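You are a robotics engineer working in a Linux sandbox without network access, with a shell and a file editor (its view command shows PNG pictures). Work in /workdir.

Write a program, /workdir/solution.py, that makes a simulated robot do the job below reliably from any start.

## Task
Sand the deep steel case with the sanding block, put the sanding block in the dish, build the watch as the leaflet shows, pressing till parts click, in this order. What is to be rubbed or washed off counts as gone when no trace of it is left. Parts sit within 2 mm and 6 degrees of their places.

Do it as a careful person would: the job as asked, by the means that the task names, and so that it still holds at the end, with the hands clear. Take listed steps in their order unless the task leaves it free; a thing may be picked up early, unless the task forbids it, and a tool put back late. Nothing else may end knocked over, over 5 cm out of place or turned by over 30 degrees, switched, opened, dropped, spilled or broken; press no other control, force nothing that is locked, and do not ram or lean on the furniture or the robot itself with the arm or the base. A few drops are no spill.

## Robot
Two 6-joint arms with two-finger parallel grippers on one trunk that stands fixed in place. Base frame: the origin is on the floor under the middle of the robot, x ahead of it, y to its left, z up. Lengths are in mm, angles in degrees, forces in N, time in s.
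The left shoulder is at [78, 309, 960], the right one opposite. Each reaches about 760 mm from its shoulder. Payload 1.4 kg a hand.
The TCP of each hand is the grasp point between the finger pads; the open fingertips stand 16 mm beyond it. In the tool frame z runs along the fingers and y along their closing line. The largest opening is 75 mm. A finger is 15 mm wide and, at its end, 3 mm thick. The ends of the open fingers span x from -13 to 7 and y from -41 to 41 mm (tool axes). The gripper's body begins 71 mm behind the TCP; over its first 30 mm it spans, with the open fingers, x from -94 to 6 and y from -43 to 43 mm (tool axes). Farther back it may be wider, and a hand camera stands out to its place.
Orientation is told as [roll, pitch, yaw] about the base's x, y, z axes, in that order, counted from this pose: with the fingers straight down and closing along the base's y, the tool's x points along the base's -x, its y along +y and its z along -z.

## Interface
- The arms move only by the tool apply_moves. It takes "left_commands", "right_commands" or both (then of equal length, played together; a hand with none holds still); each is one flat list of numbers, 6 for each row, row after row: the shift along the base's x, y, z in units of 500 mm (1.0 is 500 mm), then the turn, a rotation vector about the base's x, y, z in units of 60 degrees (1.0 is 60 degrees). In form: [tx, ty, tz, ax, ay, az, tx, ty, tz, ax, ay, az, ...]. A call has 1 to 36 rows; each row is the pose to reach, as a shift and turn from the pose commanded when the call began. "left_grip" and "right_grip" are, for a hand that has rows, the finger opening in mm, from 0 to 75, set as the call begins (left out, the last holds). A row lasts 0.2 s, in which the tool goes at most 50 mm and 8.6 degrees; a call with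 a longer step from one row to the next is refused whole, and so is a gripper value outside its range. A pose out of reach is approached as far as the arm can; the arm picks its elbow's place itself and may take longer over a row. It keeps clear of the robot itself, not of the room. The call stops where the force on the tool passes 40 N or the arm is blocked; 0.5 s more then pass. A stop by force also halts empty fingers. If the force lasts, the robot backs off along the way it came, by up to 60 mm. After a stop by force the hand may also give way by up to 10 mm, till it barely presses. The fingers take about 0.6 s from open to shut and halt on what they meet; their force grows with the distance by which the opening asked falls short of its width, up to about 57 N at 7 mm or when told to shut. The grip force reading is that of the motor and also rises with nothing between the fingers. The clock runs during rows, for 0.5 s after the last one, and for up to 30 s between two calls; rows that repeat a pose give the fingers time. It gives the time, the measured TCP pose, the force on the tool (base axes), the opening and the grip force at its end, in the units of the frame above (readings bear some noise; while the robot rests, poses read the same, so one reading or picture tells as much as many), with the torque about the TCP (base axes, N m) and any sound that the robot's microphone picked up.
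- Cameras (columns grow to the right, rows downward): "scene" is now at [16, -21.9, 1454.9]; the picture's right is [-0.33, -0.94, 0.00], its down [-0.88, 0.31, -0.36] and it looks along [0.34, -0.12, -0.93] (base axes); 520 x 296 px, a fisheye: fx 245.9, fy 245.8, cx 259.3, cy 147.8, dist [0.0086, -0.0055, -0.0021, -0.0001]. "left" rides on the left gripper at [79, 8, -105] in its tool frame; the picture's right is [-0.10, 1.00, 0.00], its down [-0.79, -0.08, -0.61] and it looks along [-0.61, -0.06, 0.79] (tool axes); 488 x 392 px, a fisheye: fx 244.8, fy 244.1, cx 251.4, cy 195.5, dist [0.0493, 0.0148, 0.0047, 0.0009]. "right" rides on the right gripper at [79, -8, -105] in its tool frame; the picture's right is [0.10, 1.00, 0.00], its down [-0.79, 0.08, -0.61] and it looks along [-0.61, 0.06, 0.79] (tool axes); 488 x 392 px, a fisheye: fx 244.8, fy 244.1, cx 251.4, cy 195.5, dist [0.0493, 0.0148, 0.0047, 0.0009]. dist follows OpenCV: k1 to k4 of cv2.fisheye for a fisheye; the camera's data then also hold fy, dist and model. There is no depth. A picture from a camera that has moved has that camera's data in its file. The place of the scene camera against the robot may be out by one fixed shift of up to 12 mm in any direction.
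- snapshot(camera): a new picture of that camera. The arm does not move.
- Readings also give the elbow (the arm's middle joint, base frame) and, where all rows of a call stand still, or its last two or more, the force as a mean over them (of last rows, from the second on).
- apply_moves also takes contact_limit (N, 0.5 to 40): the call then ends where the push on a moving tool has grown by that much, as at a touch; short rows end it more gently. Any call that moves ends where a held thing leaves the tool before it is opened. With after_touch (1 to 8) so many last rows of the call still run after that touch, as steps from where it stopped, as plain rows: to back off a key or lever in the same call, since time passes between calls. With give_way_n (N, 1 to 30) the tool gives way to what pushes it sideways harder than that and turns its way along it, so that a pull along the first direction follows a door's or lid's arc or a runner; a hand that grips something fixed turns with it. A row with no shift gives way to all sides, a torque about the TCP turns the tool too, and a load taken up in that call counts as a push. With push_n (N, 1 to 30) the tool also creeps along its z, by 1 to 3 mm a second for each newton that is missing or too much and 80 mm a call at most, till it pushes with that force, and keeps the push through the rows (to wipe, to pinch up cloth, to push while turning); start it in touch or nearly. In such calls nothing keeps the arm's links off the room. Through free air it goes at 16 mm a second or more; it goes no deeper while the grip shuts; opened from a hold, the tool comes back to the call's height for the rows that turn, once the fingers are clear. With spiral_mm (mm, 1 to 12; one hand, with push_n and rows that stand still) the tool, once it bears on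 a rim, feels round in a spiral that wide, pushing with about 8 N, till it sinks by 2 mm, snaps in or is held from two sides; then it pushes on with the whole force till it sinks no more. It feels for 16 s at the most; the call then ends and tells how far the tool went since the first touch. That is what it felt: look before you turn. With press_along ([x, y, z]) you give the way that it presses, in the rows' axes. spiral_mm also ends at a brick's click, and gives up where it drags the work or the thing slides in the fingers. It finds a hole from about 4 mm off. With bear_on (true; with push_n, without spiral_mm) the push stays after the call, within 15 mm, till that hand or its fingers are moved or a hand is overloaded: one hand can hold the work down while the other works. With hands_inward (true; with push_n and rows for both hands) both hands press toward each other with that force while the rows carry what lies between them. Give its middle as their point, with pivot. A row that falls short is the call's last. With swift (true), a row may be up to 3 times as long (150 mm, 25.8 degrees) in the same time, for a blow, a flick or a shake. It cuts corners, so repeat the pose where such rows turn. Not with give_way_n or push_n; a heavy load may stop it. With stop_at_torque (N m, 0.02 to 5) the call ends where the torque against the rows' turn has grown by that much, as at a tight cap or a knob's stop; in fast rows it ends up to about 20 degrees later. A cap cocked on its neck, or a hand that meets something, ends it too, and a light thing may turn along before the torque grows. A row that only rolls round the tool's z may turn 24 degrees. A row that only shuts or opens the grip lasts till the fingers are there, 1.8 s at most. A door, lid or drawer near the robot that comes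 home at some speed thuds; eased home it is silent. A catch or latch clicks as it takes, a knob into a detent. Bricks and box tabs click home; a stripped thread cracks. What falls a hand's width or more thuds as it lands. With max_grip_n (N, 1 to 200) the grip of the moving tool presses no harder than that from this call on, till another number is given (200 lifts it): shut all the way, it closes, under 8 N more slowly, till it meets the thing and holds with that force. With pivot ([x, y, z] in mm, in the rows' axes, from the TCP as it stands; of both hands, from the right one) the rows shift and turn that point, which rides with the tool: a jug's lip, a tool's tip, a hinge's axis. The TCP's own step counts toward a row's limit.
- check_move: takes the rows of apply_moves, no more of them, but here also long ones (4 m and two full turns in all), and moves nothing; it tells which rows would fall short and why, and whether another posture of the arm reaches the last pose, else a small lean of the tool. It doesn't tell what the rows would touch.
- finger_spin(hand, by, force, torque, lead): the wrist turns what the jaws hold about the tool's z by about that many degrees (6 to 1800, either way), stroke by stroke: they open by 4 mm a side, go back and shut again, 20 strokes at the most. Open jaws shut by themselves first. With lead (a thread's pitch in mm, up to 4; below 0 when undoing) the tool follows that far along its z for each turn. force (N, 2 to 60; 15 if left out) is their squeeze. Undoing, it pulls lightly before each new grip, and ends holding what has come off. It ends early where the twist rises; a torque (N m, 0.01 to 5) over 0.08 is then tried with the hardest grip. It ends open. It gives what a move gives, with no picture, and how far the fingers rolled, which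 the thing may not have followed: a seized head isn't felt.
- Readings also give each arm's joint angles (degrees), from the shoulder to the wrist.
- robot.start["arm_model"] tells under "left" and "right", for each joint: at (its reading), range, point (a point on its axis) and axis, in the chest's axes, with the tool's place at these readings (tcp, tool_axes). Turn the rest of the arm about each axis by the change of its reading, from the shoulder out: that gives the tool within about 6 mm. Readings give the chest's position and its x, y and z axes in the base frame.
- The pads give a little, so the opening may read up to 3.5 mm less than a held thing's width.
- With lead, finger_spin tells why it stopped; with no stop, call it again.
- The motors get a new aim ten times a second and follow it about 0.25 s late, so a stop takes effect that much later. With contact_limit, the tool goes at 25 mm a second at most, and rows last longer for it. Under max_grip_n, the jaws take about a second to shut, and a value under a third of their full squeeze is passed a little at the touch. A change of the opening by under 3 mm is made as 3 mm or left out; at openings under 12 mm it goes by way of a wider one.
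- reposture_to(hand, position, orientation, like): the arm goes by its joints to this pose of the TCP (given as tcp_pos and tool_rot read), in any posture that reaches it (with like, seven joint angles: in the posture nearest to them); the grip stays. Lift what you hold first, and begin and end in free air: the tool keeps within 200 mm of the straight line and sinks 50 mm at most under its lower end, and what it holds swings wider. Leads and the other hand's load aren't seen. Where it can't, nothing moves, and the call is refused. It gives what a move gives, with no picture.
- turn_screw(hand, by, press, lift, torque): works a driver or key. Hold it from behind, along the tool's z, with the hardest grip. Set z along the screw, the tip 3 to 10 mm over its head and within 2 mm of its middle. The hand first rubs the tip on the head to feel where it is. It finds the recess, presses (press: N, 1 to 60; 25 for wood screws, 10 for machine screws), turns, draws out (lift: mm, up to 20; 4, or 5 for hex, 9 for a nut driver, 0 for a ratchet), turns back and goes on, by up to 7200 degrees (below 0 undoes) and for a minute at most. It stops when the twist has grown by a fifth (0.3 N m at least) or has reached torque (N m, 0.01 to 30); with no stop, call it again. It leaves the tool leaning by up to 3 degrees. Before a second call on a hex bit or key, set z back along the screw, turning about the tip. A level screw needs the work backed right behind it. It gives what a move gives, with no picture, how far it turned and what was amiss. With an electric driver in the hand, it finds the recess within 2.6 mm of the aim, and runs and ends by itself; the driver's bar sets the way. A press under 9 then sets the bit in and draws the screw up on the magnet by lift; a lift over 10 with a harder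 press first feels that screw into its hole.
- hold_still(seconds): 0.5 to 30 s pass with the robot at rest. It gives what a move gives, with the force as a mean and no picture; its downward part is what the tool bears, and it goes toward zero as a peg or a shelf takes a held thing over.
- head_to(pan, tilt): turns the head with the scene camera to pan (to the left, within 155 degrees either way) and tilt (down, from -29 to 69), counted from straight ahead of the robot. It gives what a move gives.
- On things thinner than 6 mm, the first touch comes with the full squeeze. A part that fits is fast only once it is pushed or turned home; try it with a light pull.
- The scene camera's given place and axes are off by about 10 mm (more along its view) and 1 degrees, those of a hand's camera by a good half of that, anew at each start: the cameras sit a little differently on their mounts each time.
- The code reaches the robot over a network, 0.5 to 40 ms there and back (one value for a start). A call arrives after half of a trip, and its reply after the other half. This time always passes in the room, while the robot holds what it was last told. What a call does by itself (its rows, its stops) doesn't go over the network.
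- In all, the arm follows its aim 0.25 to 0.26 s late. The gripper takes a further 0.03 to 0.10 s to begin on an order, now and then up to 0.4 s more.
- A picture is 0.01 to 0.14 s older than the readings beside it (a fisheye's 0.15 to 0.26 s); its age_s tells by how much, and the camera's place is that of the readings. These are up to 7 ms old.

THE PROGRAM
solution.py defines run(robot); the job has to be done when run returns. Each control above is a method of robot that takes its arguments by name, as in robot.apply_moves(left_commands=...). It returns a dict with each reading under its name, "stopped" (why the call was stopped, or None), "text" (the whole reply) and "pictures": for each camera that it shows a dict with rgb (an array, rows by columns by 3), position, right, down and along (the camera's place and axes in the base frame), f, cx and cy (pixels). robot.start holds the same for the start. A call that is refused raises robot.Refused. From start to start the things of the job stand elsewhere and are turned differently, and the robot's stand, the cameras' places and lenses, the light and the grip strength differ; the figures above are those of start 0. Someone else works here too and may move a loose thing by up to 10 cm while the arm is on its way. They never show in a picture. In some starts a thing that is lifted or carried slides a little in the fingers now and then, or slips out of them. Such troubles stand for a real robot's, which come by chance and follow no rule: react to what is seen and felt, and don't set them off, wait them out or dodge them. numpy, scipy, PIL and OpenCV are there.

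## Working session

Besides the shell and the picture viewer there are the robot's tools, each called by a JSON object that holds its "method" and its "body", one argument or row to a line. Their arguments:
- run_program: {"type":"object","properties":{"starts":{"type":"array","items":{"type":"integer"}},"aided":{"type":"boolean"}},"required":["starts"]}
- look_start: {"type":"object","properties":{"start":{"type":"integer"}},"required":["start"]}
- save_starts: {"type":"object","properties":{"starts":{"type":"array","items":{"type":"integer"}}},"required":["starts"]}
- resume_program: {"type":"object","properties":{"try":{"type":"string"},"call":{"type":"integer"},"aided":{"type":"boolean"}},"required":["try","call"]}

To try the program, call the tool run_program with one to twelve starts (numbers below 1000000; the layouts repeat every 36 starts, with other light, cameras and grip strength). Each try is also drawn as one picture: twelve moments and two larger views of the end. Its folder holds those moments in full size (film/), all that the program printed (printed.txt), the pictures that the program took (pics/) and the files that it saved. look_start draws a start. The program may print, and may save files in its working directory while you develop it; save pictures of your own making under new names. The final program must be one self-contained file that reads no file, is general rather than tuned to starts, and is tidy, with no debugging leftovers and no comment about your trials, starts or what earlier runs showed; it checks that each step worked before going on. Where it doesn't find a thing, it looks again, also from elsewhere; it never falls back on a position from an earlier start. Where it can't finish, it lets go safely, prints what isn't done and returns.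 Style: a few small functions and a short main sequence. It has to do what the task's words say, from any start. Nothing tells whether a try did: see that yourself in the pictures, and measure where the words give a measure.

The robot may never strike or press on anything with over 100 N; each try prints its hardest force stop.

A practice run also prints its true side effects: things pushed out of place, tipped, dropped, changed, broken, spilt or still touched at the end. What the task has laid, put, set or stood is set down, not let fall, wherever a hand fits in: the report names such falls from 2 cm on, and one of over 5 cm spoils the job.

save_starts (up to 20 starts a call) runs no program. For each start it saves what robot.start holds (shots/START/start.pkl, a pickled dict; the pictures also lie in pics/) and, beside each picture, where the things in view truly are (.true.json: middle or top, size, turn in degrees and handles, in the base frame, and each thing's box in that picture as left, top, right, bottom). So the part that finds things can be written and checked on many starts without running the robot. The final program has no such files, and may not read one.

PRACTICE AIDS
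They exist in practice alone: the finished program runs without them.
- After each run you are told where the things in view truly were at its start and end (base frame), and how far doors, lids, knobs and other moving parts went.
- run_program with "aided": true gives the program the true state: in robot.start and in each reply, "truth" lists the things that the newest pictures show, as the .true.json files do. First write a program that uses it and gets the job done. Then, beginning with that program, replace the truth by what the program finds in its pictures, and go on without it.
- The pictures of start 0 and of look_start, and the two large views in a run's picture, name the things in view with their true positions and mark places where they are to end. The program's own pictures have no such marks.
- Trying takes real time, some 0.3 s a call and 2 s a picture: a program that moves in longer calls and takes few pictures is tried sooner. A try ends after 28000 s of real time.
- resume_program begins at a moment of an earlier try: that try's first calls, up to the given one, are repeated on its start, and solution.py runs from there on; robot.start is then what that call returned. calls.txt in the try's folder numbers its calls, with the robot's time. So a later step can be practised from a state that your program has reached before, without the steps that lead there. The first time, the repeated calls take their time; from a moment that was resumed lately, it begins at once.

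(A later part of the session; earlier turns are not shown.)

```bash
cd /workdir && cat src/40_arm.py src/70_handle.py
```

```text
# ------------------------------------------------------------------ the arms

JOINTS = [0, 1, 3, 4, 5, 6]  # the third reading is no joint on these arms
STIFFNESS = np.array([80, 80, 80, 10, 10, 10.0])  # N m a radian
SAG = np.array([0, -.18, .12, -.39, 0, 0])  # degrees that a joint gives for each mm that a degree lifts the tool
DRIFT = np.diag([.1, .1, .1, .2, .2, .2, .3, .3, .3]) ** 2  # how much an arm's errors may change from look to look
TIP = (0, 0, 17)  # between the fingertips
CRUISE = TABLE + 46  # nothing but the leaflets stands this high


def fingertips(yaw, lean):
    """The tool's pose with its fingertips' lowest corner at the origin; lean points them away from the camera."""
    corner, inset = np.interp(lean, [-8, 8], [-5.5, 6.5]), np.interp(lean, [-25, -8, 8, 30], [-1, -3, 3, 1.5])
    tool = frame(turn([0, -lean, 0]) @ FINGERS_DOWN) @ at(-corner, 0, -17)
    return at(yaw=yaw) @ at(-inset) @ tool


def finger_outline(width):
    """The fingers' outline as the hand camera sees it, in the tool's frame."""
    rows, sight = [], np.array([-.5, 0, .86])
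    lines = (((6.5, 2.62, 16), (6.5, 7.39, -10.86), (0, 1, 0), 12), ((6.5, .3, 16), (6.5, 2.3, 16), (0, 0, 1), 4),
             ((6.5, 7.39, -10.86), (6.65, 15.12, -30), (0, 1, 0), 20), ((6.5, 0, 16), (-5.57, 0, 16), (0, -1, 0), 5),
             ((-5.57, 0, 16), (-30, .68, -12), (0, -1, 0), 20))
    for side in ([1, 1, 1], [1, -1, 1]):
        for start, end, out, count in lines:
            start, end = (np.add(point, [0, width / 2, 0]) * side for point in (start, end))
            rows += [[*(start + share * (end - start)), *(end - start) / norm(end - start), *sight, *-sight,
                      *np.multiply(out, side), *DARK] for share in (np.arange(count) + .5) / count]
    return Thing("fingers", [], [np.array(rows)])


def hand_hulls(width):
    """Corners of the convex pieces of the hand: two for each finger, the body and the camera."""
    tip = [(x, y, 16) for x in (6.5, -5.6) for y in (0, 2.6)]
    middle = [(x, y, -11) for x in (6.5, -30) for y in (0, 7.4)]
    root = [(7, 0, -56), (7, 27, -56), (-60, 0, -40), (-60, 20, -50)]
    fingers = [np.add(piece, [0, width / 2, 0]) * [1, side, 1]
               for side in (1, -1) for piece in (tip + middle, middle + root)]
    body = [(x, y, z) for x in (-94, -45, 8) for y in np.linspace(-1, 1, 3) * max(45, width / 2 + 28) for z in (-60, -100)]
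    camera = [(x, y, z) for x in (65, 101) for y in (-28, 28) for z in (-92, -125)]
    return [*fingers, np.array(body, float), np.array(camera, float)]


class Chain:
    """An arm's kinematics; each method takes any number of poses at once."""

    def __init__(self, model, chest):
        self.home, self.limits = np.array(model["at"])[JOINTS], np.array(model["range"])[JOINTS]
        self.axes = np.array(model["axis"])[JOINTS]
        self.axes /= norm(self.axes, axis=1)[:, None]
        self.points = np.array(model["point"])[JOINTS] + chest
        left, _, right = np.linalg.svd(np.array(model["tool_axes"]).T)
        self.tool = frame(left @ right, np.add(model["tcp"], chest))

    def forward(self, angles):
        """The tool's pose and how it changes with each joint (mm and degrees a degree)."""
        pose = np.broadcast_to(np.eye(4), (*angles.shape[:-1], 4, 4))
        axes, points = [], []
        for k, (axis, point) in enumerate(zip(self.axes, self.points)):
            axes.append(pose[..., :3, :3] @ axis)
            points.append(pose[..., :3, :3] @ point + pose[..., :3, 3])
            cross = np.zeros((4, 4))
            cross[:3, :3], cross[:3, 3] = np.cross(np.eye(3), axis), np.cross(point, axis)
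            angle = np.radians(angles[..., k] - self.home[k])[..., None, None]
            pose = pose @ (np.eye(4) + np.sin(angle) * cross + (1 - np.cos(angle)) * cross @ cross)
        pose = pose @ self.tool
        rates = [np.concatenate([np.radians(np.cross(axis, pose[..., :3, 3] - point)), axis], -1)
                 for axis, point in zip(axes, points)]
        return pose, np.stack(rates, -1)

    def bearing(self, pose):
        return np.degrees(np.arctan2(pose[..., 1, 3] - self.points[0, 1], pose[..., 0, 3] - self.points[0, 0]))

    def solve(self, pose):
        """Joint angles for a pose; far beyond the limits where it is out of reach."""
        swing = self.bearing(pose) - self.bearing(self.tool)
        angles = np.broadcast_to([0, 50, 60, 60, 90, 0.0], (*pose.shape[:-2], 6)).copy()
        angles[..., 0] = wrap(self.home[0] + swing * self.axes[0, 2])
        angles[..., 5] = wrap(self.home[5] + (yaw_of(pose) - yaw_of(self.tool) - swing) * self.axes[5, 2])
        for _ in range(14):
            now, rates = self.forward(angles)
            miss = np.concatenate([pose[..., :3, 3] - now[..., :3, 3], turn_of(pose @ inv(now))], -1)
            step = np.linalg.solve(rates + 1e-9 * np.eye(6), miss[..., None])[..., 0]
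            angles += step * 20 / np.maximum(abs(step).max(-1, keepdims=True), 20)
        return np.where(abs(miss).max(-1, keepdims=True) < .05, angles, 999)

    def room(self, angles):
        """Degrees to the nearest limit or to a nearly straight elbow."""
        return np.minimum(angles - self.limits[:, 0] - [0, 0, 10, 0, 0, 0], self.limits[:, 1] - angles).min(-1)


class Arm:
    """One arm. Its joints are read with offsets and its place with a shift; looks at known things tell both."""

    def __init__(self, robot, side):
        self.robot, self.side = robot, side
        self.chain = Chain(robot.start["arm_model"][side], np.array(robot.start["chest position"]))
        self.errors = np.array([0, -2.1, 1.2, .8, 0, 0, 6, 0, -3])
        self.doubt = np.diag([1.5, .7, .7, 2.5, 2.5, 3, 20, 20, 10]) ** 2
        self.balance, self.tied, self.clicks = 1.0, False, 0
        self.lags = []  # by how much the tool trailed its aim when it came down here
        self.shunned = []  # tool poses at which something went wrong
        self.load = self.held = None  # the thing in the fingers, and its pose in the tool's frame
        self.note(robot.start)
        self.aim = self.read
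        self.mount = self.find_mount(robot.start["pictures"][side])

    def find_mount(self, picture):
        """Where the camera truly sits on the hand, from the outline of the fingers."""
        given = inv(self.read) @ camera_pose(picture)
        view, fingers = View(picture, given), finger_outline(self.width)
        return inv(best_of(view.fit(fingers, at(*shift), (4, 4, 4, .5, .5, .5), (16, 12, 8, 5, 3, 2))
                           for shift in (np.zeros(3), *6 * np.eye(3), *-6 * np.eye(3))).pose) @ given

    def note(self, reply):
        rot = Rotation.from_euler("xyz", reply[self.side + "_tool_rot"], degrees=True).as_matrix()
        self.read = frame(rot @ FINGERS_DOWN, reply[self.side + "_tcp_pos"])
        self.angles = self.chain.solve(self.read)
        if self.angles[0] == 999:
            self.angles = np.array(reply[self.side + "_joint angles"])[JOINTS]
        self.width = reply[self.side + "_grip_width"]
        self.clicks += sum(line.count("snap") for line in reply["text"].splitlines() if line.startswith("heard"))

    def sag(self, angles):
        return SAG * self.chain.forward(angles)[1][..., 2, :]

    def truly(self, angles, errors):
        """Where the tool truly is at these readings of the joints."""
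        pose = self.chain.forward(angles + errors[..., :6] + self.sag(angles))[0]
        pose[..., :3, 3] += errors[..., 6:]
        return pose

    def joints(self, pose):
        """What the joints read when the tool truly is at this pose."""
        angles = self.chain.solve(at(*-self.errors[6:]) @ pose) - self.errors[:6]
        return angles - self.sag(angles - self.sag(angles))

    @property
    def pose(self):
        return self.truly(self.angles, self.errors)

    def look(self):
        self.note(self.robot.hold_still(seconds=.6))  # a picture is older than the readings
        picture = self.robot.snapshot(camera=self.side)["pictures"][self.side]
        view = View(picture, self.pose @ self.mount, self.balance, self.angles)
        for hull in hand_hulls(self.width)[:-1]:
            view.hide(carry(self.pose, hull))
        return view

    def anchor(self, view, seen, known):
        """Learns from the fit of a fixed thing that is seen elsewhere than it is known to be."""
        trials = self.errors + 1e-2 * np.vstack([np.zeros(9), np.eye(9)])
        gaps = inv(known) @ self.truly(view.angles, trials) @ self.mount @ inv(view.pose) @ seen.pose
        misses = np.c_[gaps[:, :3, 3], turn_of(gaps)]
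        rates, noise = (misses[1:] - misses[0]).T * 1e2, inv(seen.certainty)
        noise *= 4 + 150 * np.trace(noise[3:, 3:])
        self.doubt += DRIFT
        gain = self.doubt @ rates.T @ inv(rates @ self.doubt @ rates.T + noise)
        self.errors = self.errors - gain @ misses[0]
        self.doubt -= gain @ rates @ self.doubt
        view.pose = self.truly(view.angles, self.errors) @ self.mount

    def play(self, aims, step=45, opening=None, **options):
        """Commands these poses (as the motors read them) at up to step mm a row; tells whether all were run."""
        if opening is not None:
            options[self.side + "_grip"] = float(np.clip(opening, 0, 75))
        path = []
        for start, end in zip([self.aim, *aims], aims):
            count = int(max(norm(end[:3, 3] - start[:3, 3]) / step, norm(turn_of(end @ inv(start))) / 8)) + 1
            path += [between(start, end, (k + 1) / count) for k in range(count)]
        for first in range(0, len(path), 36):
            rows = path[first:first + 36]
            options[self.side + "_commands"] = [
                float(number) for aim in rows
                for number in (*(aim[:3, 3] - self.aim[:3, 3]) / 500, *turn_of(aim @ inv(self.aim)) / 60)]
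            reply = self.robot.apply_moves(**options)
            self.note(reply)
            stopped = reply["stopped"] or "out of reach" in reply["text"]
            self.aim = self.read if stopped else rows[-1]
            if self.load and self.width < self.load.width - 6:
                lost, self.load = self.load, None
                lost.pose = levelled(self.pose @ self.held, TABLE)
                raise Trouble(f"the {lost.name} slipped out")
            if stopped:
                return False
        return True

    def insist(self, went_well, pose, what_else):
        if not went_well:
            self.shunned.append(pose)
            raise Trouble(f"the {self.side} arm {what_else}")

    def rise(self, by, step=12, aside=0.0):
        return self.play([at(*by * UP + aside) @ self.aim] * 2, step)

    def grip(self, opening, rows=4, **options):
        return self.play([self.aim] * rows, opening=opening, **options)

    def lowest(self, poses):
        """The height of the lowest point of the fingertips and the load, at these tool poses."""
        points = [TIP, *(carry(self.held, self.load.corners) if self.load else ())]
        return (poses[..., 2, :3] @ np.transpose(points)).min(-1) + poses[..., 2, 3]

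    def travel(self, pose, opening=None):
        """Rises over the things on the table and swings by the joints to a pose, or to over it."""
        if self.lowest(self.pose) < CRUISE - 5:
            self.rise(CRUISE - self.lowest(self.pose))
        goal = self.joints(at(z=max(CRUISE - self.lowest(pose), 0)) @ pose)
        self.insist(self.chain.room(goal) > -8, pose, "can't reach")
        self.doubt += DRIFT * norm(goal - self.angles) / 20
        rows = int(1.6 * norm((goal - self.angles) / [3, 3, 3, 5, 5, 5])) + 2
        shares = np.sin(np.arange(rows + 1) / rows * np.pi / 2) ** 2
        path = self.chain.forward(self.angles + shares[:, None] * (goal - self.angles))[0]
        path[:, 2, 3] += np.interp(shares, [0, 1], self.lowest(path[[0, -1]])) - self.lowest(path)
        self.insist(self.play([*path[1:], path[-1]], opening=opening), pose, "was stopped on its way")
        self.lags = []
        if norm(self.aim[:3, 3] - self.read[:3, 3]) > 7:
            self.aim = self.read

    def park(self):
        pose = at(260, 420 * np.sign(self.chain.points[0, 1]), TABLE + 180) @ fingertips(0, 0)
        if apart(self.pose, pose) > 40:
            self.travel(pose)

    def arrive(self, pose, aside=0.0):
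        """Comes down on a pose with all joints moving, and makes up for the lag that they show on the way."""
        angles = self.joints(pose)
        self.insist(self.chain.room(angles) > -8, pose, "can't reach")
        starts = self.joints(np.array([frame(turn([*tilt, 0]) @ pose[:3, :3], pose[:3, 3] + 21 * UP + aside)
                                       for tilt in disc(4.4, sides=12)]))
        best = np.argmax(np.minimum(abs(starts - angles).min(1), self.chain.room(starts) + 3))
        self.insist(self.chain.room(starts[best]) > -8, pose, "can't reach")
        start, end = self.chain.forward(np.array([starts[best], angles]))[0]
        self.insist(self.play([start] * 2, 8), pose, "was stopped")
        for share in (.35, .65):
            self.play([between(start, end, share)] * 2, 4)
            self.lags.append([*(self.aim - self.read)[:3, 3], *turn_of(self.aim @ inv(self.read))])
        lag = np.mean(self.lags[-6:], 0)
        self.play([frame(turn(lag[3:]) @ end[:3, :3], end[:3, 3] + lag[:3])] * 2, 3)

    def straining(self, angles, force, point):
        """The aim at which the soft joints, held at these angles, put just this force on a point of the tool."""
        pose, rates = self.chain.forward(angles + self.errors[:6] + self.sag(angles))
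        moment = np.cross(pose[..., :3, :3] @ point, force)
        torques = (np.concatenate([np.degrees(force), moment], -1)[..., None] * rates).sum(-2)
        return self.chain.forward(angles + np.degrees(torques / 1000 / STIFFNESS))[0]


# ------------------------------------------------------------------ looking around

OVERVIEW = [(-110, 0, 235), (-85, 70, 235), (-85, -70, 235), (-165, 0, 215), (-130, 105, 215), (-130, -105, 215)]
CLOSE_UP = [(-45, 35, 165), (-45, -35, 165)]
ALONG_LUGS = [(0, 75), (-30, 75), (-45, 100), (-60, 130)]
SURVEY = {"left": [(40, 130), (-70, 190), (-150, 40)], "right": [(-150, -130), (-130, -300), (0, -220)]}


def look_at(bench, point, eyes=OVERVIEW, arms=None):
    """Takes a picture of a point with a hand's camera at one of these offsets from it."""
    camera = np.array([79, 0, -105])
    poses = np.array([frame(fingertips(yaw, lean)[:3, :3], np.add(point, eye)) @ at(*-camera)
                      for eye in eyes for yaw in range(-105, 106, 15) for lean in LEANS])
    x, y, z = ((inv(poses) @ [*point, 1])[:, :3] - camera).T
    astray = ((np.degrees(np.arctan2(-x, z)) - 14) / 6) ** 2 + (np.degrees(np.arctan2(y, z)) / 15) ** 2
    arm, index = cheapest(bench, poses, 75, astray, arms=arms or [arm for arm in bench.arms if arm.load])
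    bench.use(arm)
    arm.travel(poses[index], None if arm.load else 75)
    return bench.look(arm)


def survey(bench):
    """Looks over the table with both arms and notes where the loose things lie."""
    views = []
    for arm in bench.arms:
        if any(other.load for other in bench.arms if other is not arm):
            continue
        for point in ((450, 0, TABLE), (540, 0, TABLE), (470, 90, TABLE), (470, -90, TABLE)):
            if not arm.tied:
                view = look_at(bench, point if bench.holder.pose is None else bench.holder.middle + point - (450, 0, TABLE), arms=[arm])
                views += [view] * arm.tied
        if not arm.tied:
            raise Trouble("the holder is not to be seen")
        views += [look_at(bench, carry(bench.holder.pose, (x, y, 0)), arms=[arm]) for x, y in SURVEY[arm.side]]
    for thing in bench.loose:
        if not bench.holding(thing):
            bench.detect(views, thing)


def search(bench, thing, anew=False):
    """Looks for a thing around its last place, then all over the table."""
    last = bench.holder.middle - (100, 0, 0) if thing.pose is None else thing.middle
    if anew:
        thing.pose = None
    for offset in ((0, 0), (-70, 70), (-70, -70), (50, 70), (50, -70)):
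        view = look_at(bench, (*last[:2] + offset, TABLE))
        if thing in [other for other in bench.loose if other in (*bench.trays, thing) and bench.detect([view], other)]:
            return
    thing.pose = None
    survey(bench)
    if thing.pose is None:
        raise Trouble(f"the {thing.name} is not to be seen")


# ------------------------------------------------------------------ handling

def persist(step, *arguments, tries=7):
    """Repeats a step that runs into trouble."""
    for _ in range(tries):
        try:
            return step(*arguments)
        except Trouble as trouble:
            print(trouble)
    raise Defeat(f"{tries} tries have failed")


def settle(bench, arm, goal, point, within, below=0.0, aside=0.0):
    """Brings a point of the tool to the pose that goal() wants after a look, within so far along the holder's axes."""
    def miss():
        return carry(arm.pose, point) - carry(goal(), point)

    def near():
        return norm(miss() @ bench.holder.pose[:3, :3] / within) < 1 + attempt / 6

    bias = np.zeros(2)
    for attempt in range(10):
        arm.arrive(at(*-bias, -below) @ goal(), aside)
        bias = np.clip(bias + .4 * miss()[:2], -2, 2)
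        if near() or attempt % 3 == 2:
            bench.look(arm)
            if near():
                return
    arm.insist(False, goal(), "does not get to its place")


def reach_for(bench, poses, opening, within, below=0.0, extra=0.0, skip=None):
    """Brings an empty hand to the best of these poses; gives the arm."""
    arm, index = cheapest(bench, poses, opening, extra, skip)
    bench.use(arm)
    arm.travel(poses[index], opening)
    bench.look(arm)
    settle(bench, arm, lambda: poses[index], TIP, within, below)
    return arm


def hover(bench, thing, places, extra, then):
    """Brings the best hand over the thing and makes sure of where it lies; gives the arm and its hold."""
    watcher, searched = None, False
    for _ in range(6):
        arm, hold, _ = route(bench, thing, places, extra, then)
        gap = inv(arm.pose) @ thing.pose @ hold
        if arm is watcher and norm(turn_of(gap)) < 12 and apart(arm.pose, thing.pose @ hold) < 20:
            return arm, hold
        bench.use(arm)
        arm.travel(thing.pose @ hold, thing.width + 10)
        watcher = arm
        if not bench.detect([bench.look(arm)], thing) and not searched:
            search(bench, thing)
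            watcher, searched = None, True
    raise Trouble(f"the {thing.name} does not stay where it was seen")


def take(bench, thing, places, extra=0.0, then=None):
    """Grips and lifts a thing with a hold that serves for one of the places."""
    if thing.pose is None:
        search(bench, thing)
    arm, hold = hover(bench, thing, places, extra, then)
    settle(bench, arm, lambda: thing.pose @ hold, TIP, (1.8, 1.8, 1.1 + thing.sink / 3))
    if thing.sink:
        arm.rise(-thing.sink, 3)
    arm.grip(0, 8, max_grip_n=thing.force)
    if abs(arm.width - thing.width) > 3.5:
        arm.shunned.append(arm.pose)
        arm.grip(thing.width + 10)
        search(bench, thing, anew=True)
        raise Trouble(f"the fingers missed the {thing.name}")
    arm.load, arm.held = thing, inv(arm.pose) @ thing.pose
    arm.held[1, 3] -= carry(arm.held, thing.centre)[1]
    arm.rise(20, 6, thing.aside * thing.pose[:3, 0])
    bench.look(arm)


def land(bench, arm, base, place, within, below=0.0):
    """Lowers the load to a place on the base thing, aiming so far below it."""
    def goal():
        return base.pose @ place @ inv(arm.held)

    arm.travel(goal())
    if base not in bench.look(arm).things and base in bench.loose:
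        search(bench, base)
        arm.travel(goal())
        bench.look(arm)
    settle(bench, arm, goal, arm.held[:3, 3], within, below, arm.load.aside * (base.pose @ place)[:3, 0])


def let_go(arm):
    thing, arm.load = arm.load, None
    thing.pose = arm.pose @ arm.held
    arm.grip(thing.width + 9, 5)
    arm.rise(8, 4)
    arm.rise(17)


def set_aside(bench, arm, spot):
    land(bench, arm, bench.holder, inv(bench.holder.pose) @ spot, 3.5, 4)
    let_go(arm)


def fetch(bench, thing, base, places, extra=0.0, then=None):
    """Gets the thing into a hand that reaches one of the places on the base thing; gives the arm and the place."""
    for _ in range(4):
        if not bench.holding(thing):
            take(bench, thing, base.pose @ places, extra, then)
        arm, _, goal = route(bench, thing, base.pose @ places, extra)
        if isinstance(goal, int):
            return arm, places[goal]
        set_aside(bench, arm, goal)
    raise Trouble(f"no hand gets the {thing.name} to the {base.name}")


def lay_down(bench, thing):
    """Lays a thing on a free spot of the table."""
    arm, place = fetch(bench, thing, bench.holder, inv(bench.holder.pose) @ free_spots(bench, thing))
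    set_aside(bench, arm, bench.holder.pose @ place)


def press(bench, part, pads, opening):
    """Presses a part into its seat, harder and harder, with the fingertips at one of these frames on the seat."""
    seat = bench.case.pose @ part.seat
    poses = np.array([seat @ pad @ fingertips(0, lean) for pad in pads for lean in LEANS])
    arm = reach_for(bench, poses, opening, (1.8, 1.8, 3.5), -.8, skip=part)
    touch, point = arm.aim, carry(inv(arm.pose), seat[:3, 3])
    for force, step in ((5, 8), (11, 8), (17, 8), (23, 20), (31, 45), (39, 45)):
        free = arm.play([arm.straining(arm.angles, -force * UP, point)] * 2, step)
        if bench.clicks or not free:
            break
    if free:
        arm.play([touch], 10)
    arm.rise(25)


def pinch(bench, part, yaws, twist=0.0):
    """Closes the fingers lightly round the top of the case, which centres the part on it, and turns it by twist."""
    seat = bench.case.pose @ part.seat
    poses = np.array([seat @ at(z=-.5, yaw=yaw) @ fingertips(0, lean) for yaw in yaws for lean in LEANS])
    arm = reach_for(bench, poses, 56, (1.4, 1.4, 2), skip=part)
    arm.grip(0, 8, max_grip_n=8)
    turned = inv(arm.pose) @ seat @ at(0, 0, -2, twist) @ inv(seat) @ arm.pose
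    if twist:
        arm.play([arm.aim @ between(np.eye(4), turned, share) for share in (.25, .5, .75, 1, 1)])
    arm.grip(56, 5)
    arm.rise(25)
```

{"method": "run_program", "body": {
  "starts": [182,226],
  "aided": true
}}

```text
start 182: the program ran to its end; ended at 319 s after 244 calls; force stops 0; side effects: ww block is still touched; picture: runs/038_start182/film.png
truly, at the start (base frame, mm): sanding block middle [527.0, 132.0, 751.0], turned -154.0 degrees; deep steel case middle [522.0, 0.0, 768.0], turned -90.0 degrees; dish top [530.0, -225.0, 744.0], turned -90.0 degrees; movement ring middle [427.0, 187.0, 759.0], turned -83.0 degrees; dial movement middle [435.0, 118.0, 760.0], turned -153.0 degrees; domed watch glass middle [371.0, 181.0, 759.0], turned -83.0 degrees; fluted bezel middle [379.0, 111.0, 760.0], turned -83.0 degrees; buckle strap middle [348.0, -33.0, 742.0], turned 80.0 degrees; tail strap middle [428.0, -255.0, 759.0], turned -87.0 degrees; watch parts board middle [403.0, 149.0, 749.0], turned -83.0 degrees; strap rest middle [406.0, -257.0, 748.0], turned -87.0 degrees; dish middle [530.0, -225.0, 747.0], turned -90.0 degrees
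truly, at the end (base frame, mm): sanding block middle [517.0, -6.0, 798.0], turned 120.0 degrees; deep steel case middle [522.0, 0.0, 768.0], turned -89.0 degrees; dish top [530.0, -225.0, 744.0], turned -90.0 degrees; movement ring middle [427.0, 187.0, 759.0], turned -83.0 degrees; dial movement middle [435.0, 118.0, 760.0], turned -153.0 degrees; domed watch glass middle [371.0, 181.0, 759.0], turned -83.0 degrees; fluted bezel middle [379.0, 111.0, 760.0], turned -83.0 degrees; buckle strap middle [348.0, -33.0, 742.0], turned 80.0 degrees; tail strap middle [428.0, -255.0, 759.0], turned -87.0 degrees; watch leaflet middle [710.0, -68.0, 873.0], turned -95.0 degrees; watch parts board middle [403.0, 149.0, 749.0], turned -83.0 degrees; dish middle [530.0, -225.0, 747.0], turned -90.0 degrees; red tin middle [440.0, -445.0, 752.0], turned -80.0 degrees; strap rest middle [406.0, -257.0, 748.0], turned -87.0 degrees; parcel box left front ear middle [418.0, -542.0, 741.0], turned to -0.0 degrees (shut 90.0, open 0.0); parcel box left side middle [511.0, -542.0, 741.0], turned to 0.0 degrees (shut 90.0, open 0.0)
truly, parts that move: parcel box left front ear turns from 90 (shut) to 0 (open) degrees: -0 at the start, -0 to -0 on the way, -0 at the end; parcel box left side turns from 90 (shut) to 0 (open) degrees: 0 at the start, 0 to 0 on the way, 0 at the end; parcel box inner wall turns from 90 (shut) to 0 (open) degrees: 0 at the start, 0 to 0 on the way, 0 at the end; parcel box wall top turns from 90 (shut) to 0 (open) degrees: -0 at the start, -0 to -0 on the way, -0 at the end; parcel box front wall turns from 90 (shut) to 0 (open) degrees: -0 at the start, -0 to -0 on the way, -0 at the end; parcel box left back ear turns from 90 (shut) to 0 (open) degrees: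 0 at the start, 0 to 0 on the way, 0 at the end

start 226: the program ran to its end; ended at 285 s after 217 calls; force stops 0; side effects: ww block is still touched; picture: runs/038_start226/film.png
truly, at the start (base frame, mm): sanding block middle [356.0, -46.0, 751.0], turned -24.0 degrees; deep steel case middle [472.0, -50.0, 768.0], turned -90.0 degrees; dish top [480.0, -275.0, 744.0], turned -90.0 degrees; movement ring middle [391.0, 200.0, 759.0], turned -58.0 degrees; dial movement middle [428.0, 140.0, 760.0], turned -128.0 degrees; domed watch glass middle [343.0, 170.0, 759.0], turned -58.0 degrees; fluted bezel middle [380.0, 111.0, 760.0], turned -58.0 degrees; buckle strap middle [330.0, -105.0, 750.0], turned 5.0 degrees; tail strap middle [391.0, -152.0, 759.0], turned -82.0 degrees; strap rest middle [369.0, -156.0, 748.0], turned -82.0 degrees; watch parts board middle [386.0, 155.0, 749.0], turned -58.0 degrees; dish middle [480.0, -275.0, 747.0], turned -90.0 degrees; red tin middle [390.0, -495.0, 752.0], turned -80.0 degrees; watch leaflet middle [718.0, -167.0, 873.0], turned -95.0 degrees
truly, at the end (base frame, mm): sanding block middle [463.0, -46.0, 793.0], turned 60.0 degrees; deep steel case middle [472.0, -49.0, 768.0], turned -86.0 degrees; dish top [480.0, -275.0, 744.0], turned -90.0 degrees; movement ring middle [391.0, 200.0, 759.0], turned -58.0 degrees; dial movement middle [428.0, 140.0, 760.0], turned -128.0 degrees; domed watch glass middle [343.0, 170.0, 759.0], turned -58.0 degrees; fluted bezel middle [380.0, 111.0, 760.0], turned -58.0 degrees; buckle strap middle [330.0, -105.0, 750.0], turned 5.0 degrees; tail strap middle [391.0, -152.0, 759.0], turned -82.0 degrees; strap rest middle [369.0,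 -156.0, 748.0], turned -82.0 degrees; watch parts board middle [386.0, 155.0, 749.0], turned -58.0 degrees; dish middle [480.0, -275.0, 747.0], turned -90.0 degrees; watch leaflet middle [718.0, -167.0, 873.0], turned -95.0 degrees
truly, parts that move: parcel box left front ear turns from 90 (shut) to 0 (open) degrees: -0 at the start, -0 to -0 on the way, -0 at the end; parcel box left side turns from 90 (shut) to 0 (open) degrees: 0 at the start, 0 to 0 on the way, 0 at the end
```

```bash
cd /workdir && for s in 182 226; do grep PROBE runs/038_start$s/log.txt | cut -c1-200; done
```

```text
 185.5    PROBE 12 5.3 14 5.5 0.7 left (-2.1 -0.6 58.2 y-0.1 t21.3) block yaw -0.0
 187.0    PROBE touch read [1 -0.4 0.1] [-0.2 -0.5] true [1.3 -0.5 -0.5] [-0.4 -1.2] q 0.81 tilts 1 0 Fz 0.5
 190.1    PROBE load read [-2.2 -1.5 -4] [-0.2 0.1] true [0.8 -0.2 -0.6] [-0.5 -1] q 0.81 tilts 1 0 Fz 11.5
 193.6    PROBE 1 0.3 read [-1.8 -19.8 -2.8] [-4.4 2.8] true [1.5 -16.2 1.1] [-4.6 1.8] q 0.8 tilts 5 0 Fz 9.7
 195.7    PROBE 1 0.5 read [-0.6 -15.1 -3.4] [-2.7 3] true [1.4 -15.7 0.7] [-3.2 1.8] q 0.83 tilts 4 0 Fz 10.3
 197.7    PROBE 1 0.65 read [-0.7 -8.1 -4.4] [-0.1 2.6] true [1.4 -9.3 -0.1] [-0.6 1.3] q 0.83 tilts 1 0 Fz 10.1
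 199.6    PROBE 1 0.8 read [-0.8 -0.1 -4.3] [2.1 2.8] true [1 -1.7 -0.1] [1.4 1.4] q 0.85 tilts 2 0 Fz 10.6
 201.6    PROBE 1 0.9 read [-1 4.6 -4.2] [3.4 2.8] true [0.9 2.5 0.2] [2.7 1.4] q 0.83 tilts 3 0 Fz 10.2
 203.5    PROBE 1 1 read [-0.4 6.3 -4] [3.9 2.9] true [0.8 4.3 0.6] [3.3 1.6] q 0.85 tilts 3 0 Fz 10.7
 205.6    PROBE -1 0.3 read [-0.8 4.8 -3.7] [2.7 2.5] true [0.8 4.3 0.4] [2.6 1.4] q 0.84 tilts 2 0 Fz 10.8
 207.8    PROBE -1 0.5 read [-1.2 1.9 -3.7] [1 3] true [0.9 3.8 -0] [0.8 1.9] q 0.84 tilts 2 0 Fz 11.1
 209.8    PROBE -1 0.65 read [-1.8 -1 -3.5] [-0 3] true [0.9 3.7 -0] [0.1 2] q 0.83 tilts 2 0 Fz 10.6
 211.8    PROBE -1 0.8 read [-1.9 -4.4 -3.3] [-1.6 3] true [0.8 1.7 0.4] [-1.1 2.2] q 0.83 tilts 2 0 Fz 12.0
 213.7    PROBE -1 0.9 read [-1.8 -5.4 -3] [-2.5 3] true [0.9 1.2 0.6] [-2 2.2] q 0.84 tilts 3 0 Fz 12.6
 215.6    PROBE -1 1 read [-1.7 -6.7 -3] [-3.1 2.8] true [1.2 0.1 0.4] [-2.6 1.9] q 0.82 tilts 3 0 Fz 13.3
 239.5    PROBE 6 3 15 5.5 0.7 left (-0.7 3.2 59.0 y-59.7 t20.6) block yaw -60.0
 240.9    PROBE touch read [-0.1 0.9 0.8] [0.1 -0.3] true [-0.9 1.3 1.5] [-0.4 -0.3] q 0.71 tilts 1 0 Fz 0.8
 243.4    PROBE load read [-1 1.6 -0.9] [0.1 -0.2] true [-0.9 1.2 1.5] [-0.2 -0.3] q 0.69 tilts 1 0 Fz 6.1
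 246.7    PROBE 1 0.3 read [2 -11.7 0.3] [-3.7 2.4] true [0.9 -11.3 2.4] [-4 2.4] q 0.64 tilts 4 0 Fz 5.8
 248.6    PROBE 1 0.5 read [0.4 -8 0.5] [-1.9 2.8] true [0.8 -11 2.1] [-2.4 2.5] q 0.64 tilts 3 0 Fz 5.8
 250.6    PROBE 1 0.65 read [-0.3 -1.9 -0.1] [0.3 3.3] true [0.2 -5.5 2] [-0.4 3.2] q 0.63 tilts 2 0 Fz 4.6
 252.5    PROBE 1 0.8 read [-0.8 3.2 0.1] [1.9 3] true [0.4 -0.8 2.1] [1.1 2.9] q 0.7 tilts 3 0 Fz 6.4
 254.4    PROBE 1 0.9 read [-0.5 9.1 0.3] [3.5 3.1] true [0.8 5.4 2.6] [2.6 3.1] q 0.67 tilts 4 0 Fz 5.6
 256.3    PROBE 1 1 read [0.7 18.4 0.7] [6 3] true [-3.4 17.3 3.9] [4.5 2.5] q 0.66 tilts 6 0 Fz 6.2
 258.4    PROBE -1 0.3 read [1.6 16.2 0.4] [3.8 2.6] true [2 14.3 2.4] [3.1 3] q 0.65 tilts 4 0 Fz 4.4
 260.3    PROBE -1 0.5 read [2.7 10.1 -0.1] [2.1 2.4] true [1.2 11.5 2.2] [1.6 2.8] q 0.66 tilts 3 0 Fz 4.8
 262.2    PROBE -1 0.65 read [2.3 2.9 -0.3] [-0.5 2.4] true [0.3 4.9 1.8] [-0.9 2.6] q 0.68 tilts 2 0 Fz 4.8
 264.2    PROBE -1 0.8 read [1.9 -2.3 -0.3] [-2 2.4] true [-0.2 0 2] [-2.3 2.6] q 0.64 tilts 2 0 Fz 5.9
 266.1    PROBE -1 0.9 read [2.6 -8 0.5] [-3.7 2.2] true [0.1 -5.3 2.3] [-3.8 2.4] q 0.61 tilts 4 0 Fz 7.1
 268.0    PROBE -1 1 read [2.9 -13.7 0.8] [-5.2 2.3] true [0.6 -10.8 2.7] [-5.3 2.2] q 0.65 tilts 5 0 Fz 5.6
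 286.9    PROBE 6 3 15 5.5 -0.7 left (-0.5 2.7 59.5 y-59.7 t20.3) block yaw -60.0
 288.3    PROBE touch read [0.3 0.5 1.3] [-0.3 -0.1] true [3.9 -1.5 1.4] [-0.4 -0.2] q 0.67 tilts 1 0 Fz 0.2
 290.8    PROBE load read [-0.4 0.8 -0.3] [-0.3 0.2] true [2.2 -0.7 1.7] [-0.3 -0.2] q 0.63 tilts 1 0 Fz 3.2
 294.0    PROBE 1 0.3 read [-1.7 -13.2 1] [-3.8 -2.8] true [-5.4 -10.4 3.5] [-3.9 -4.5] q 0.61 tilts 5 0 Fz 5.4
 295.9    PROBE 1 0.5 read [-3.4 -9.7 0.7] [-2.4 -2.8] true [-5.3 -10.3 3.3] [-2.6 -4.6] q 0.64 tilts 4 0 Fz 5.7
 297.8    PROBE 1 0.65 read [-3.5 -6.4 0.6] [-1.1 -2.4] true [-4.4 -8.4 2.9] [-1.4 -4.1] q 0.63 tilts 3 0 Fz 7.6
 299.8    PROBE 1 0.8 read [-4.7 0.4 0.3] [1.5 -2.1] true [-5.6 -1.6 2.8] [1.2 -3.9] q 0.7 tilts 3 0 Fz 5.8
 301.7    PROBE 1 0.9 read [-5.4 2.4 0.2] [2.5 -1.9] true [-7.9 1 3.3] [1.8 -3.9] q 0.7 tilts 4 0 Fz 6.9
 303.6    PROBE 1 1 read [-5.5 5.1 0.5] [3.3 -2.2] true [-9.4 4.5 3] [2.9 -3.6] q 0.61 tilts 5 0 Fz 8.6
 305.7    PROBE -1 0.3 read [-4.7 3.5 0.7] [2 -1.9] true [-6.1 2.6 3.1] [1.6 -3.7] q 0.71 tilts 4 0 Fz 5.5
 307.6    PROBE -1 0.5 read [-3.7 1.7 0.4] [0.8 -2.2] true [-6.5 2.8 3.1] [0.6 -3.8] q 0.72 tilts 3 0 Fz 5.4
 309.5    PROBE -1 0.65 read [-2.7 -1.8 0.4] [-1 -2.5] true [1.5 -2.5 2.2] [-0.6 -2.8] q 0.69 tilts 3 0 Fz 4.9
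 311.4    PROBE -1 0.8 read [-2.5 -5.3 0.9] [-2.4 -2.7] true [-1.8 -3.7 2.7] [-2 -3.5] q 0.7 tilts 3 0 Fz 4.7
 313.3    PROBE -1 0.9 read [-2.5 -7.3 0.9] [-2.9 -2.6] true [1 -6.7 2.3] [-2.3 -3] q 0.73 tilts 4 0 Fz 5.4
 315.2    PROBE -1 1 read [-2.7 -12 1.2] [-4.3 -2.6] true [0.7 -11.3 2.5] [-3.5 -3.1] q 0.71 tilts 4 0 Fz 6.3
 169.4    PROBE 12 5.3 14 5.5 0.7 right (1.7 0.3 58.9 y59.4 t8.8) block yaw -120.0
 170.8    PROBE touch read [0.1 0.9 0.9] [-0.1 0.5] true [0 1 0.1] [0.1 1.2] q 0.93 tilts 2 0 Fz 2.1
 173.6    PROBE load read [1.1 0.4 -0.4] [-0.2 0.4] true [1.5 1.2 2.4] [-0.5 0.1] q 0.71 tilts 2 0 Fz 11.0
 177.1    PROBE 1 0.3 read [2.5 -14.4 1] [-3.9 2.7] true [3.3 -12.7 3.7] [-3.8 3.2] q 0.72 tilts 4 0 Fz 12.1
 179.1    PROBE 1 0.5 read [4.1 -10.6 0.5] [-2.1 2.6] true [3.4 -12.6 3.2] [-2.3 3.1] q 0.73 tilts 3 0 Fz 11.8
 181.1    PROBE 1 0.65 read [5.1 -6.9 -0.1] [-0.9 2.6] true [4.2 -9.8 3.1] [-1.2 3.3] q 0.72 tilts 3 0 Fz 12.7
 183.0    PROBE 1 0.8 read [5.5 -3.6 -0.3] [1 2.2] true [4.6 -7.1 2.8] [0.5 2.8] q 0.74 tilts 3 0 Fz 13.7
 185.0    PROBE 1 0.9 read [5.6 -2.6 -0.1] [1.3 2.5] true [4.8 -6.7 2.9] [0.8 3.1] q 0.74 tilts 4 0 Fz 13.5
 187.1    PROBE 1 1 read [5.7 -0.2 0.1] [2.4 2.3] true [10.1 -2 3] [1.8 2.8] q 0.69 tilts 4 0 Fz 12.7
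 189.2    PROBE -1 0.3 read [5.8 -1.5 -0.1] [1.4 1.9] true [4.7 -4.6 2.4] [1.3 2.1] q 0.79 tilts 3 0 Fz 11.7
 191.2    PROBE -1 0.5 read [5.6 -3.4 -0.2] [-0.2 2] true [4.8 -4.5 2.4] [-0.1 2.2] q 0.77 tilts 3 0 Fz 9.5
 193.2    PROBE -1 0.65 read [4.6 -6.2 -0.1] [-1.1 2.4] true [4.9 -4.5 2.4] [-0.9 2.5] q 0.74 tilts 3 0 Fz 11.8
 195.2    PROBE -1 0.8 read [4.7 -7.7 0.4] [-3 2.5] true [5 -4.8 2.9] [-2.6 2.6] q 0.7 tilts 3 0 Fz 11.0
 197.1    PROBE -1 0.9 read [5 -10.3 0.4] [-3.8 2.2] true [5.3 -6.7 3.5] [-3.6 2.8] q 0.68 tilts 3 0 Fz 11.2
 199.1    PROBE -1 1 read [5.1 -12.1 0.9] [-4.8 2.3] true [5.4 -7.5 3.9] [-4.6 2.9] q 0.66 tilts 4 0 Fz 11.9
 211.7    PROBE 6 3 15 5.5 0.7 right (1.3 0.6 59.5 y59.7 t8.7) block yaw -120.0
 213.2    PROBE touch read [-0.4 1.4 1.4] [0.3 -0] true [0 1.5 2.1] [0 -0.2] q 0.73 tilts 2 0 Fz -0.1
 215.6    PROBE load read [0.4 1.6 0.9] [0.2 -0] true [0.2 1.5 2.2] [0.1 -0.1] q 0.71 tilts 2 0 Fz 6.8
 218.8    PROBE 1 0.3 read [2.5 -12.4 1.7] [-3.6 2.6] true [2.9 -12.1 3.5] [-3.5 3.1] q 0.68 tilts 4 0 Fz 7.4
 220.7    PROBE 1 0.5 read [3.8 -7.9 1.5] [-2.3 2.6] true [3.1 -10.1 3.2] [-2.5 3.3] q 0.69 tilts 3 0 Fz 5.6
 222.7    PROBE 1 0.65 read [5 -3.2 0.6] [-0.6 2.2] true [4.2 -5.9 2.8] [-0.8 2.9] q 0.72 tilts 3 0 Fz 5.8
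 224.7    PROBE 1 0.8 read [5.2 0.3 0.9] [0.9 2.1] true [3.6 -3.1 2.1] [0.8 2.4] q 0.76 tilts 3 0 Fz 6.8
 226.6    PROBE 1 0.9 read [5.4 1.7 0.9] [1.9 2.3] true [4.1 -1.8 2.6] [1.7 2.7] q 0.78 tilts 4 0 Fz 6.4
 228.6    PROBE 1 1 read [5.7 16.3 1.8] [5.5 2.1] true [4.2 13.5 3.3] [5.3 2.3] q 0.73 tilts 7 0 Fz 5.0
 230.6    PROBE -1 0.3 read [5.2 14.6 1.4] [4.2 2.1] true [4.3 13.6 3.2] [4.2 2] q 0.68 tilts 6 0 Fz 4.5
 232.5    PROBE -1 0.5 read [4 9.2 1.3] [2 2.2] true [4.4 11 2.9] [2 2.1] q 0.69 tilts 5 0 Fz 5.1
 234.5    PROBE -1 0.65 read [4.6 1.9 1.1] [-0.3 2.3] true [4.9 3.8 2.4] [0 2.3] q 0.76 tilts 3 0 Fz 4.4
 236.5    PROBE -1 0.8 read [4.9 -5.4 1.2] [-2.8 2.5] true [5.2 -3.2 2.5] [-2.4 2.6] q 0.72 tilts 3 0 Fz 5.5
 238.4    PROBE -1 0.9 read [5.1 -8.9 1.7] [-4.3 2.6] true [5.9 -6.6 3.5] [-4.1 3.2] q 0.67 tilts 4 0 Fz 5.5
 240.4    PROBE -1 1 read [5.3 -10.8 1.7] [-5 2.2] true [5.9 -8 3.6] [-4.7 2.9] q 0.64 tilts 4 0 Fz 4.8
 252.3    PROBE 6 3 15 5.5 -0.7 right (0.8 0.8 59.7 y59.6 t8.9) block yaw -120.0
 253.9    PROBE touch read [-0.4 0.6 1.6] [-0 0] true [-0 0.8 2.1] [-0.2 -0.1] q 0.76 tilts 2 0 Fz 1.3
 256.2    PROBE load read [0.5 1 0.9] [-0.2 -0.2] true [0.1 0.8 2] [-0.3 -0.2] q 0.74 tilts 2 0 Fz 4.7
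 259.4    PROBE 1 0.3 read [-3 -13.2 2.1] [-4.3 -2.5] true [-2.6 -12.7 3.5] [-4.7 -2.1] q 0.7 tilts 3 0 Fz 5.9
 261.4    PROBE 1 0.5 read [-1.8 -9.5 1.8] [-2.6 -2.7] true [-2.6 -12.2 3.2] [-3.2 -2.3] q 0.72 tilts 2 0 Fz 6.6
 263.4    PROBE 1 0.65 read [-1.9 -3.7 1.2] [-0.7 -2.5] true [-3.5 -6.9 1.7] [-1.1 -2.6] q 0.73 tilts 2 0 Fz 6.9
 265.5    PROBE 1 0.8 read [-2.2 2.6 1.6] [1.7 -2.7] true [-3.7 -0.7 2.3] [1.2 -2.8] q 0.75 tilts 4 0 Fz 5.8
 267.5    PROBE 1 0.9 read [-2.1 3.7 1.7] [2.4 -2.6] true [-4 -0.2 2.1] [2 -2.5] q 0.76 tilts 4 0 Fz 5.9
 269.4    PROBE 1 1 read [-2.2 7.9 1.9] [3.7 -2.8] true [-4.7 3.9 1.2] [3.7 -2] q 0.7 tilts 5 0 Fz 7.2
 271.5    PROBE -1 0.3 read [-2.2 7 1.8] [2.5 -2.9] true [-5 3.9 0.5] [2.8 -2] q 0.92 tilts 4 0 Fz 6.5
 273.4    PROBE -1 0.5 read [-3 4.5 1.5] [1.1 -2.5] true [-4.8 3.8 0.3] [1.6 -1.5] q 0.94 tilts 3 0 Fz 4.3
 275.4    PROBE -1 0.65 read [-4 -2 1.2] [-0.6 -2.5] true [-5.6 -1.4 -0.4] [0.2 -1.8] q 0.91 tilts 2 0 Fz 4.5
 277.5    PROBE -1 0.8 read [-4.3 -7.2 1.3] [-2.9 -2.3] true [-6 -5.5 -0.3] [-2 -1.3] q 0.89 tilts 2 0 Fz 6.0
 279.4    PROBE -1 0.9 read [-4.5 -11 1.8] [-4 -2.3] true [-6 -8.8 0.9] [-3.3 -1.3] q 0.65 tilts 2 0 Fz 5.8
 281.4    PROBE -1 1 read [-4.7 -14.4 2.4] [-5.2 -2.2] true [-6.4 -12 1.2] [-4.5 -1.1] q 0.65 tilts 3 0 Fz 5.6
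```

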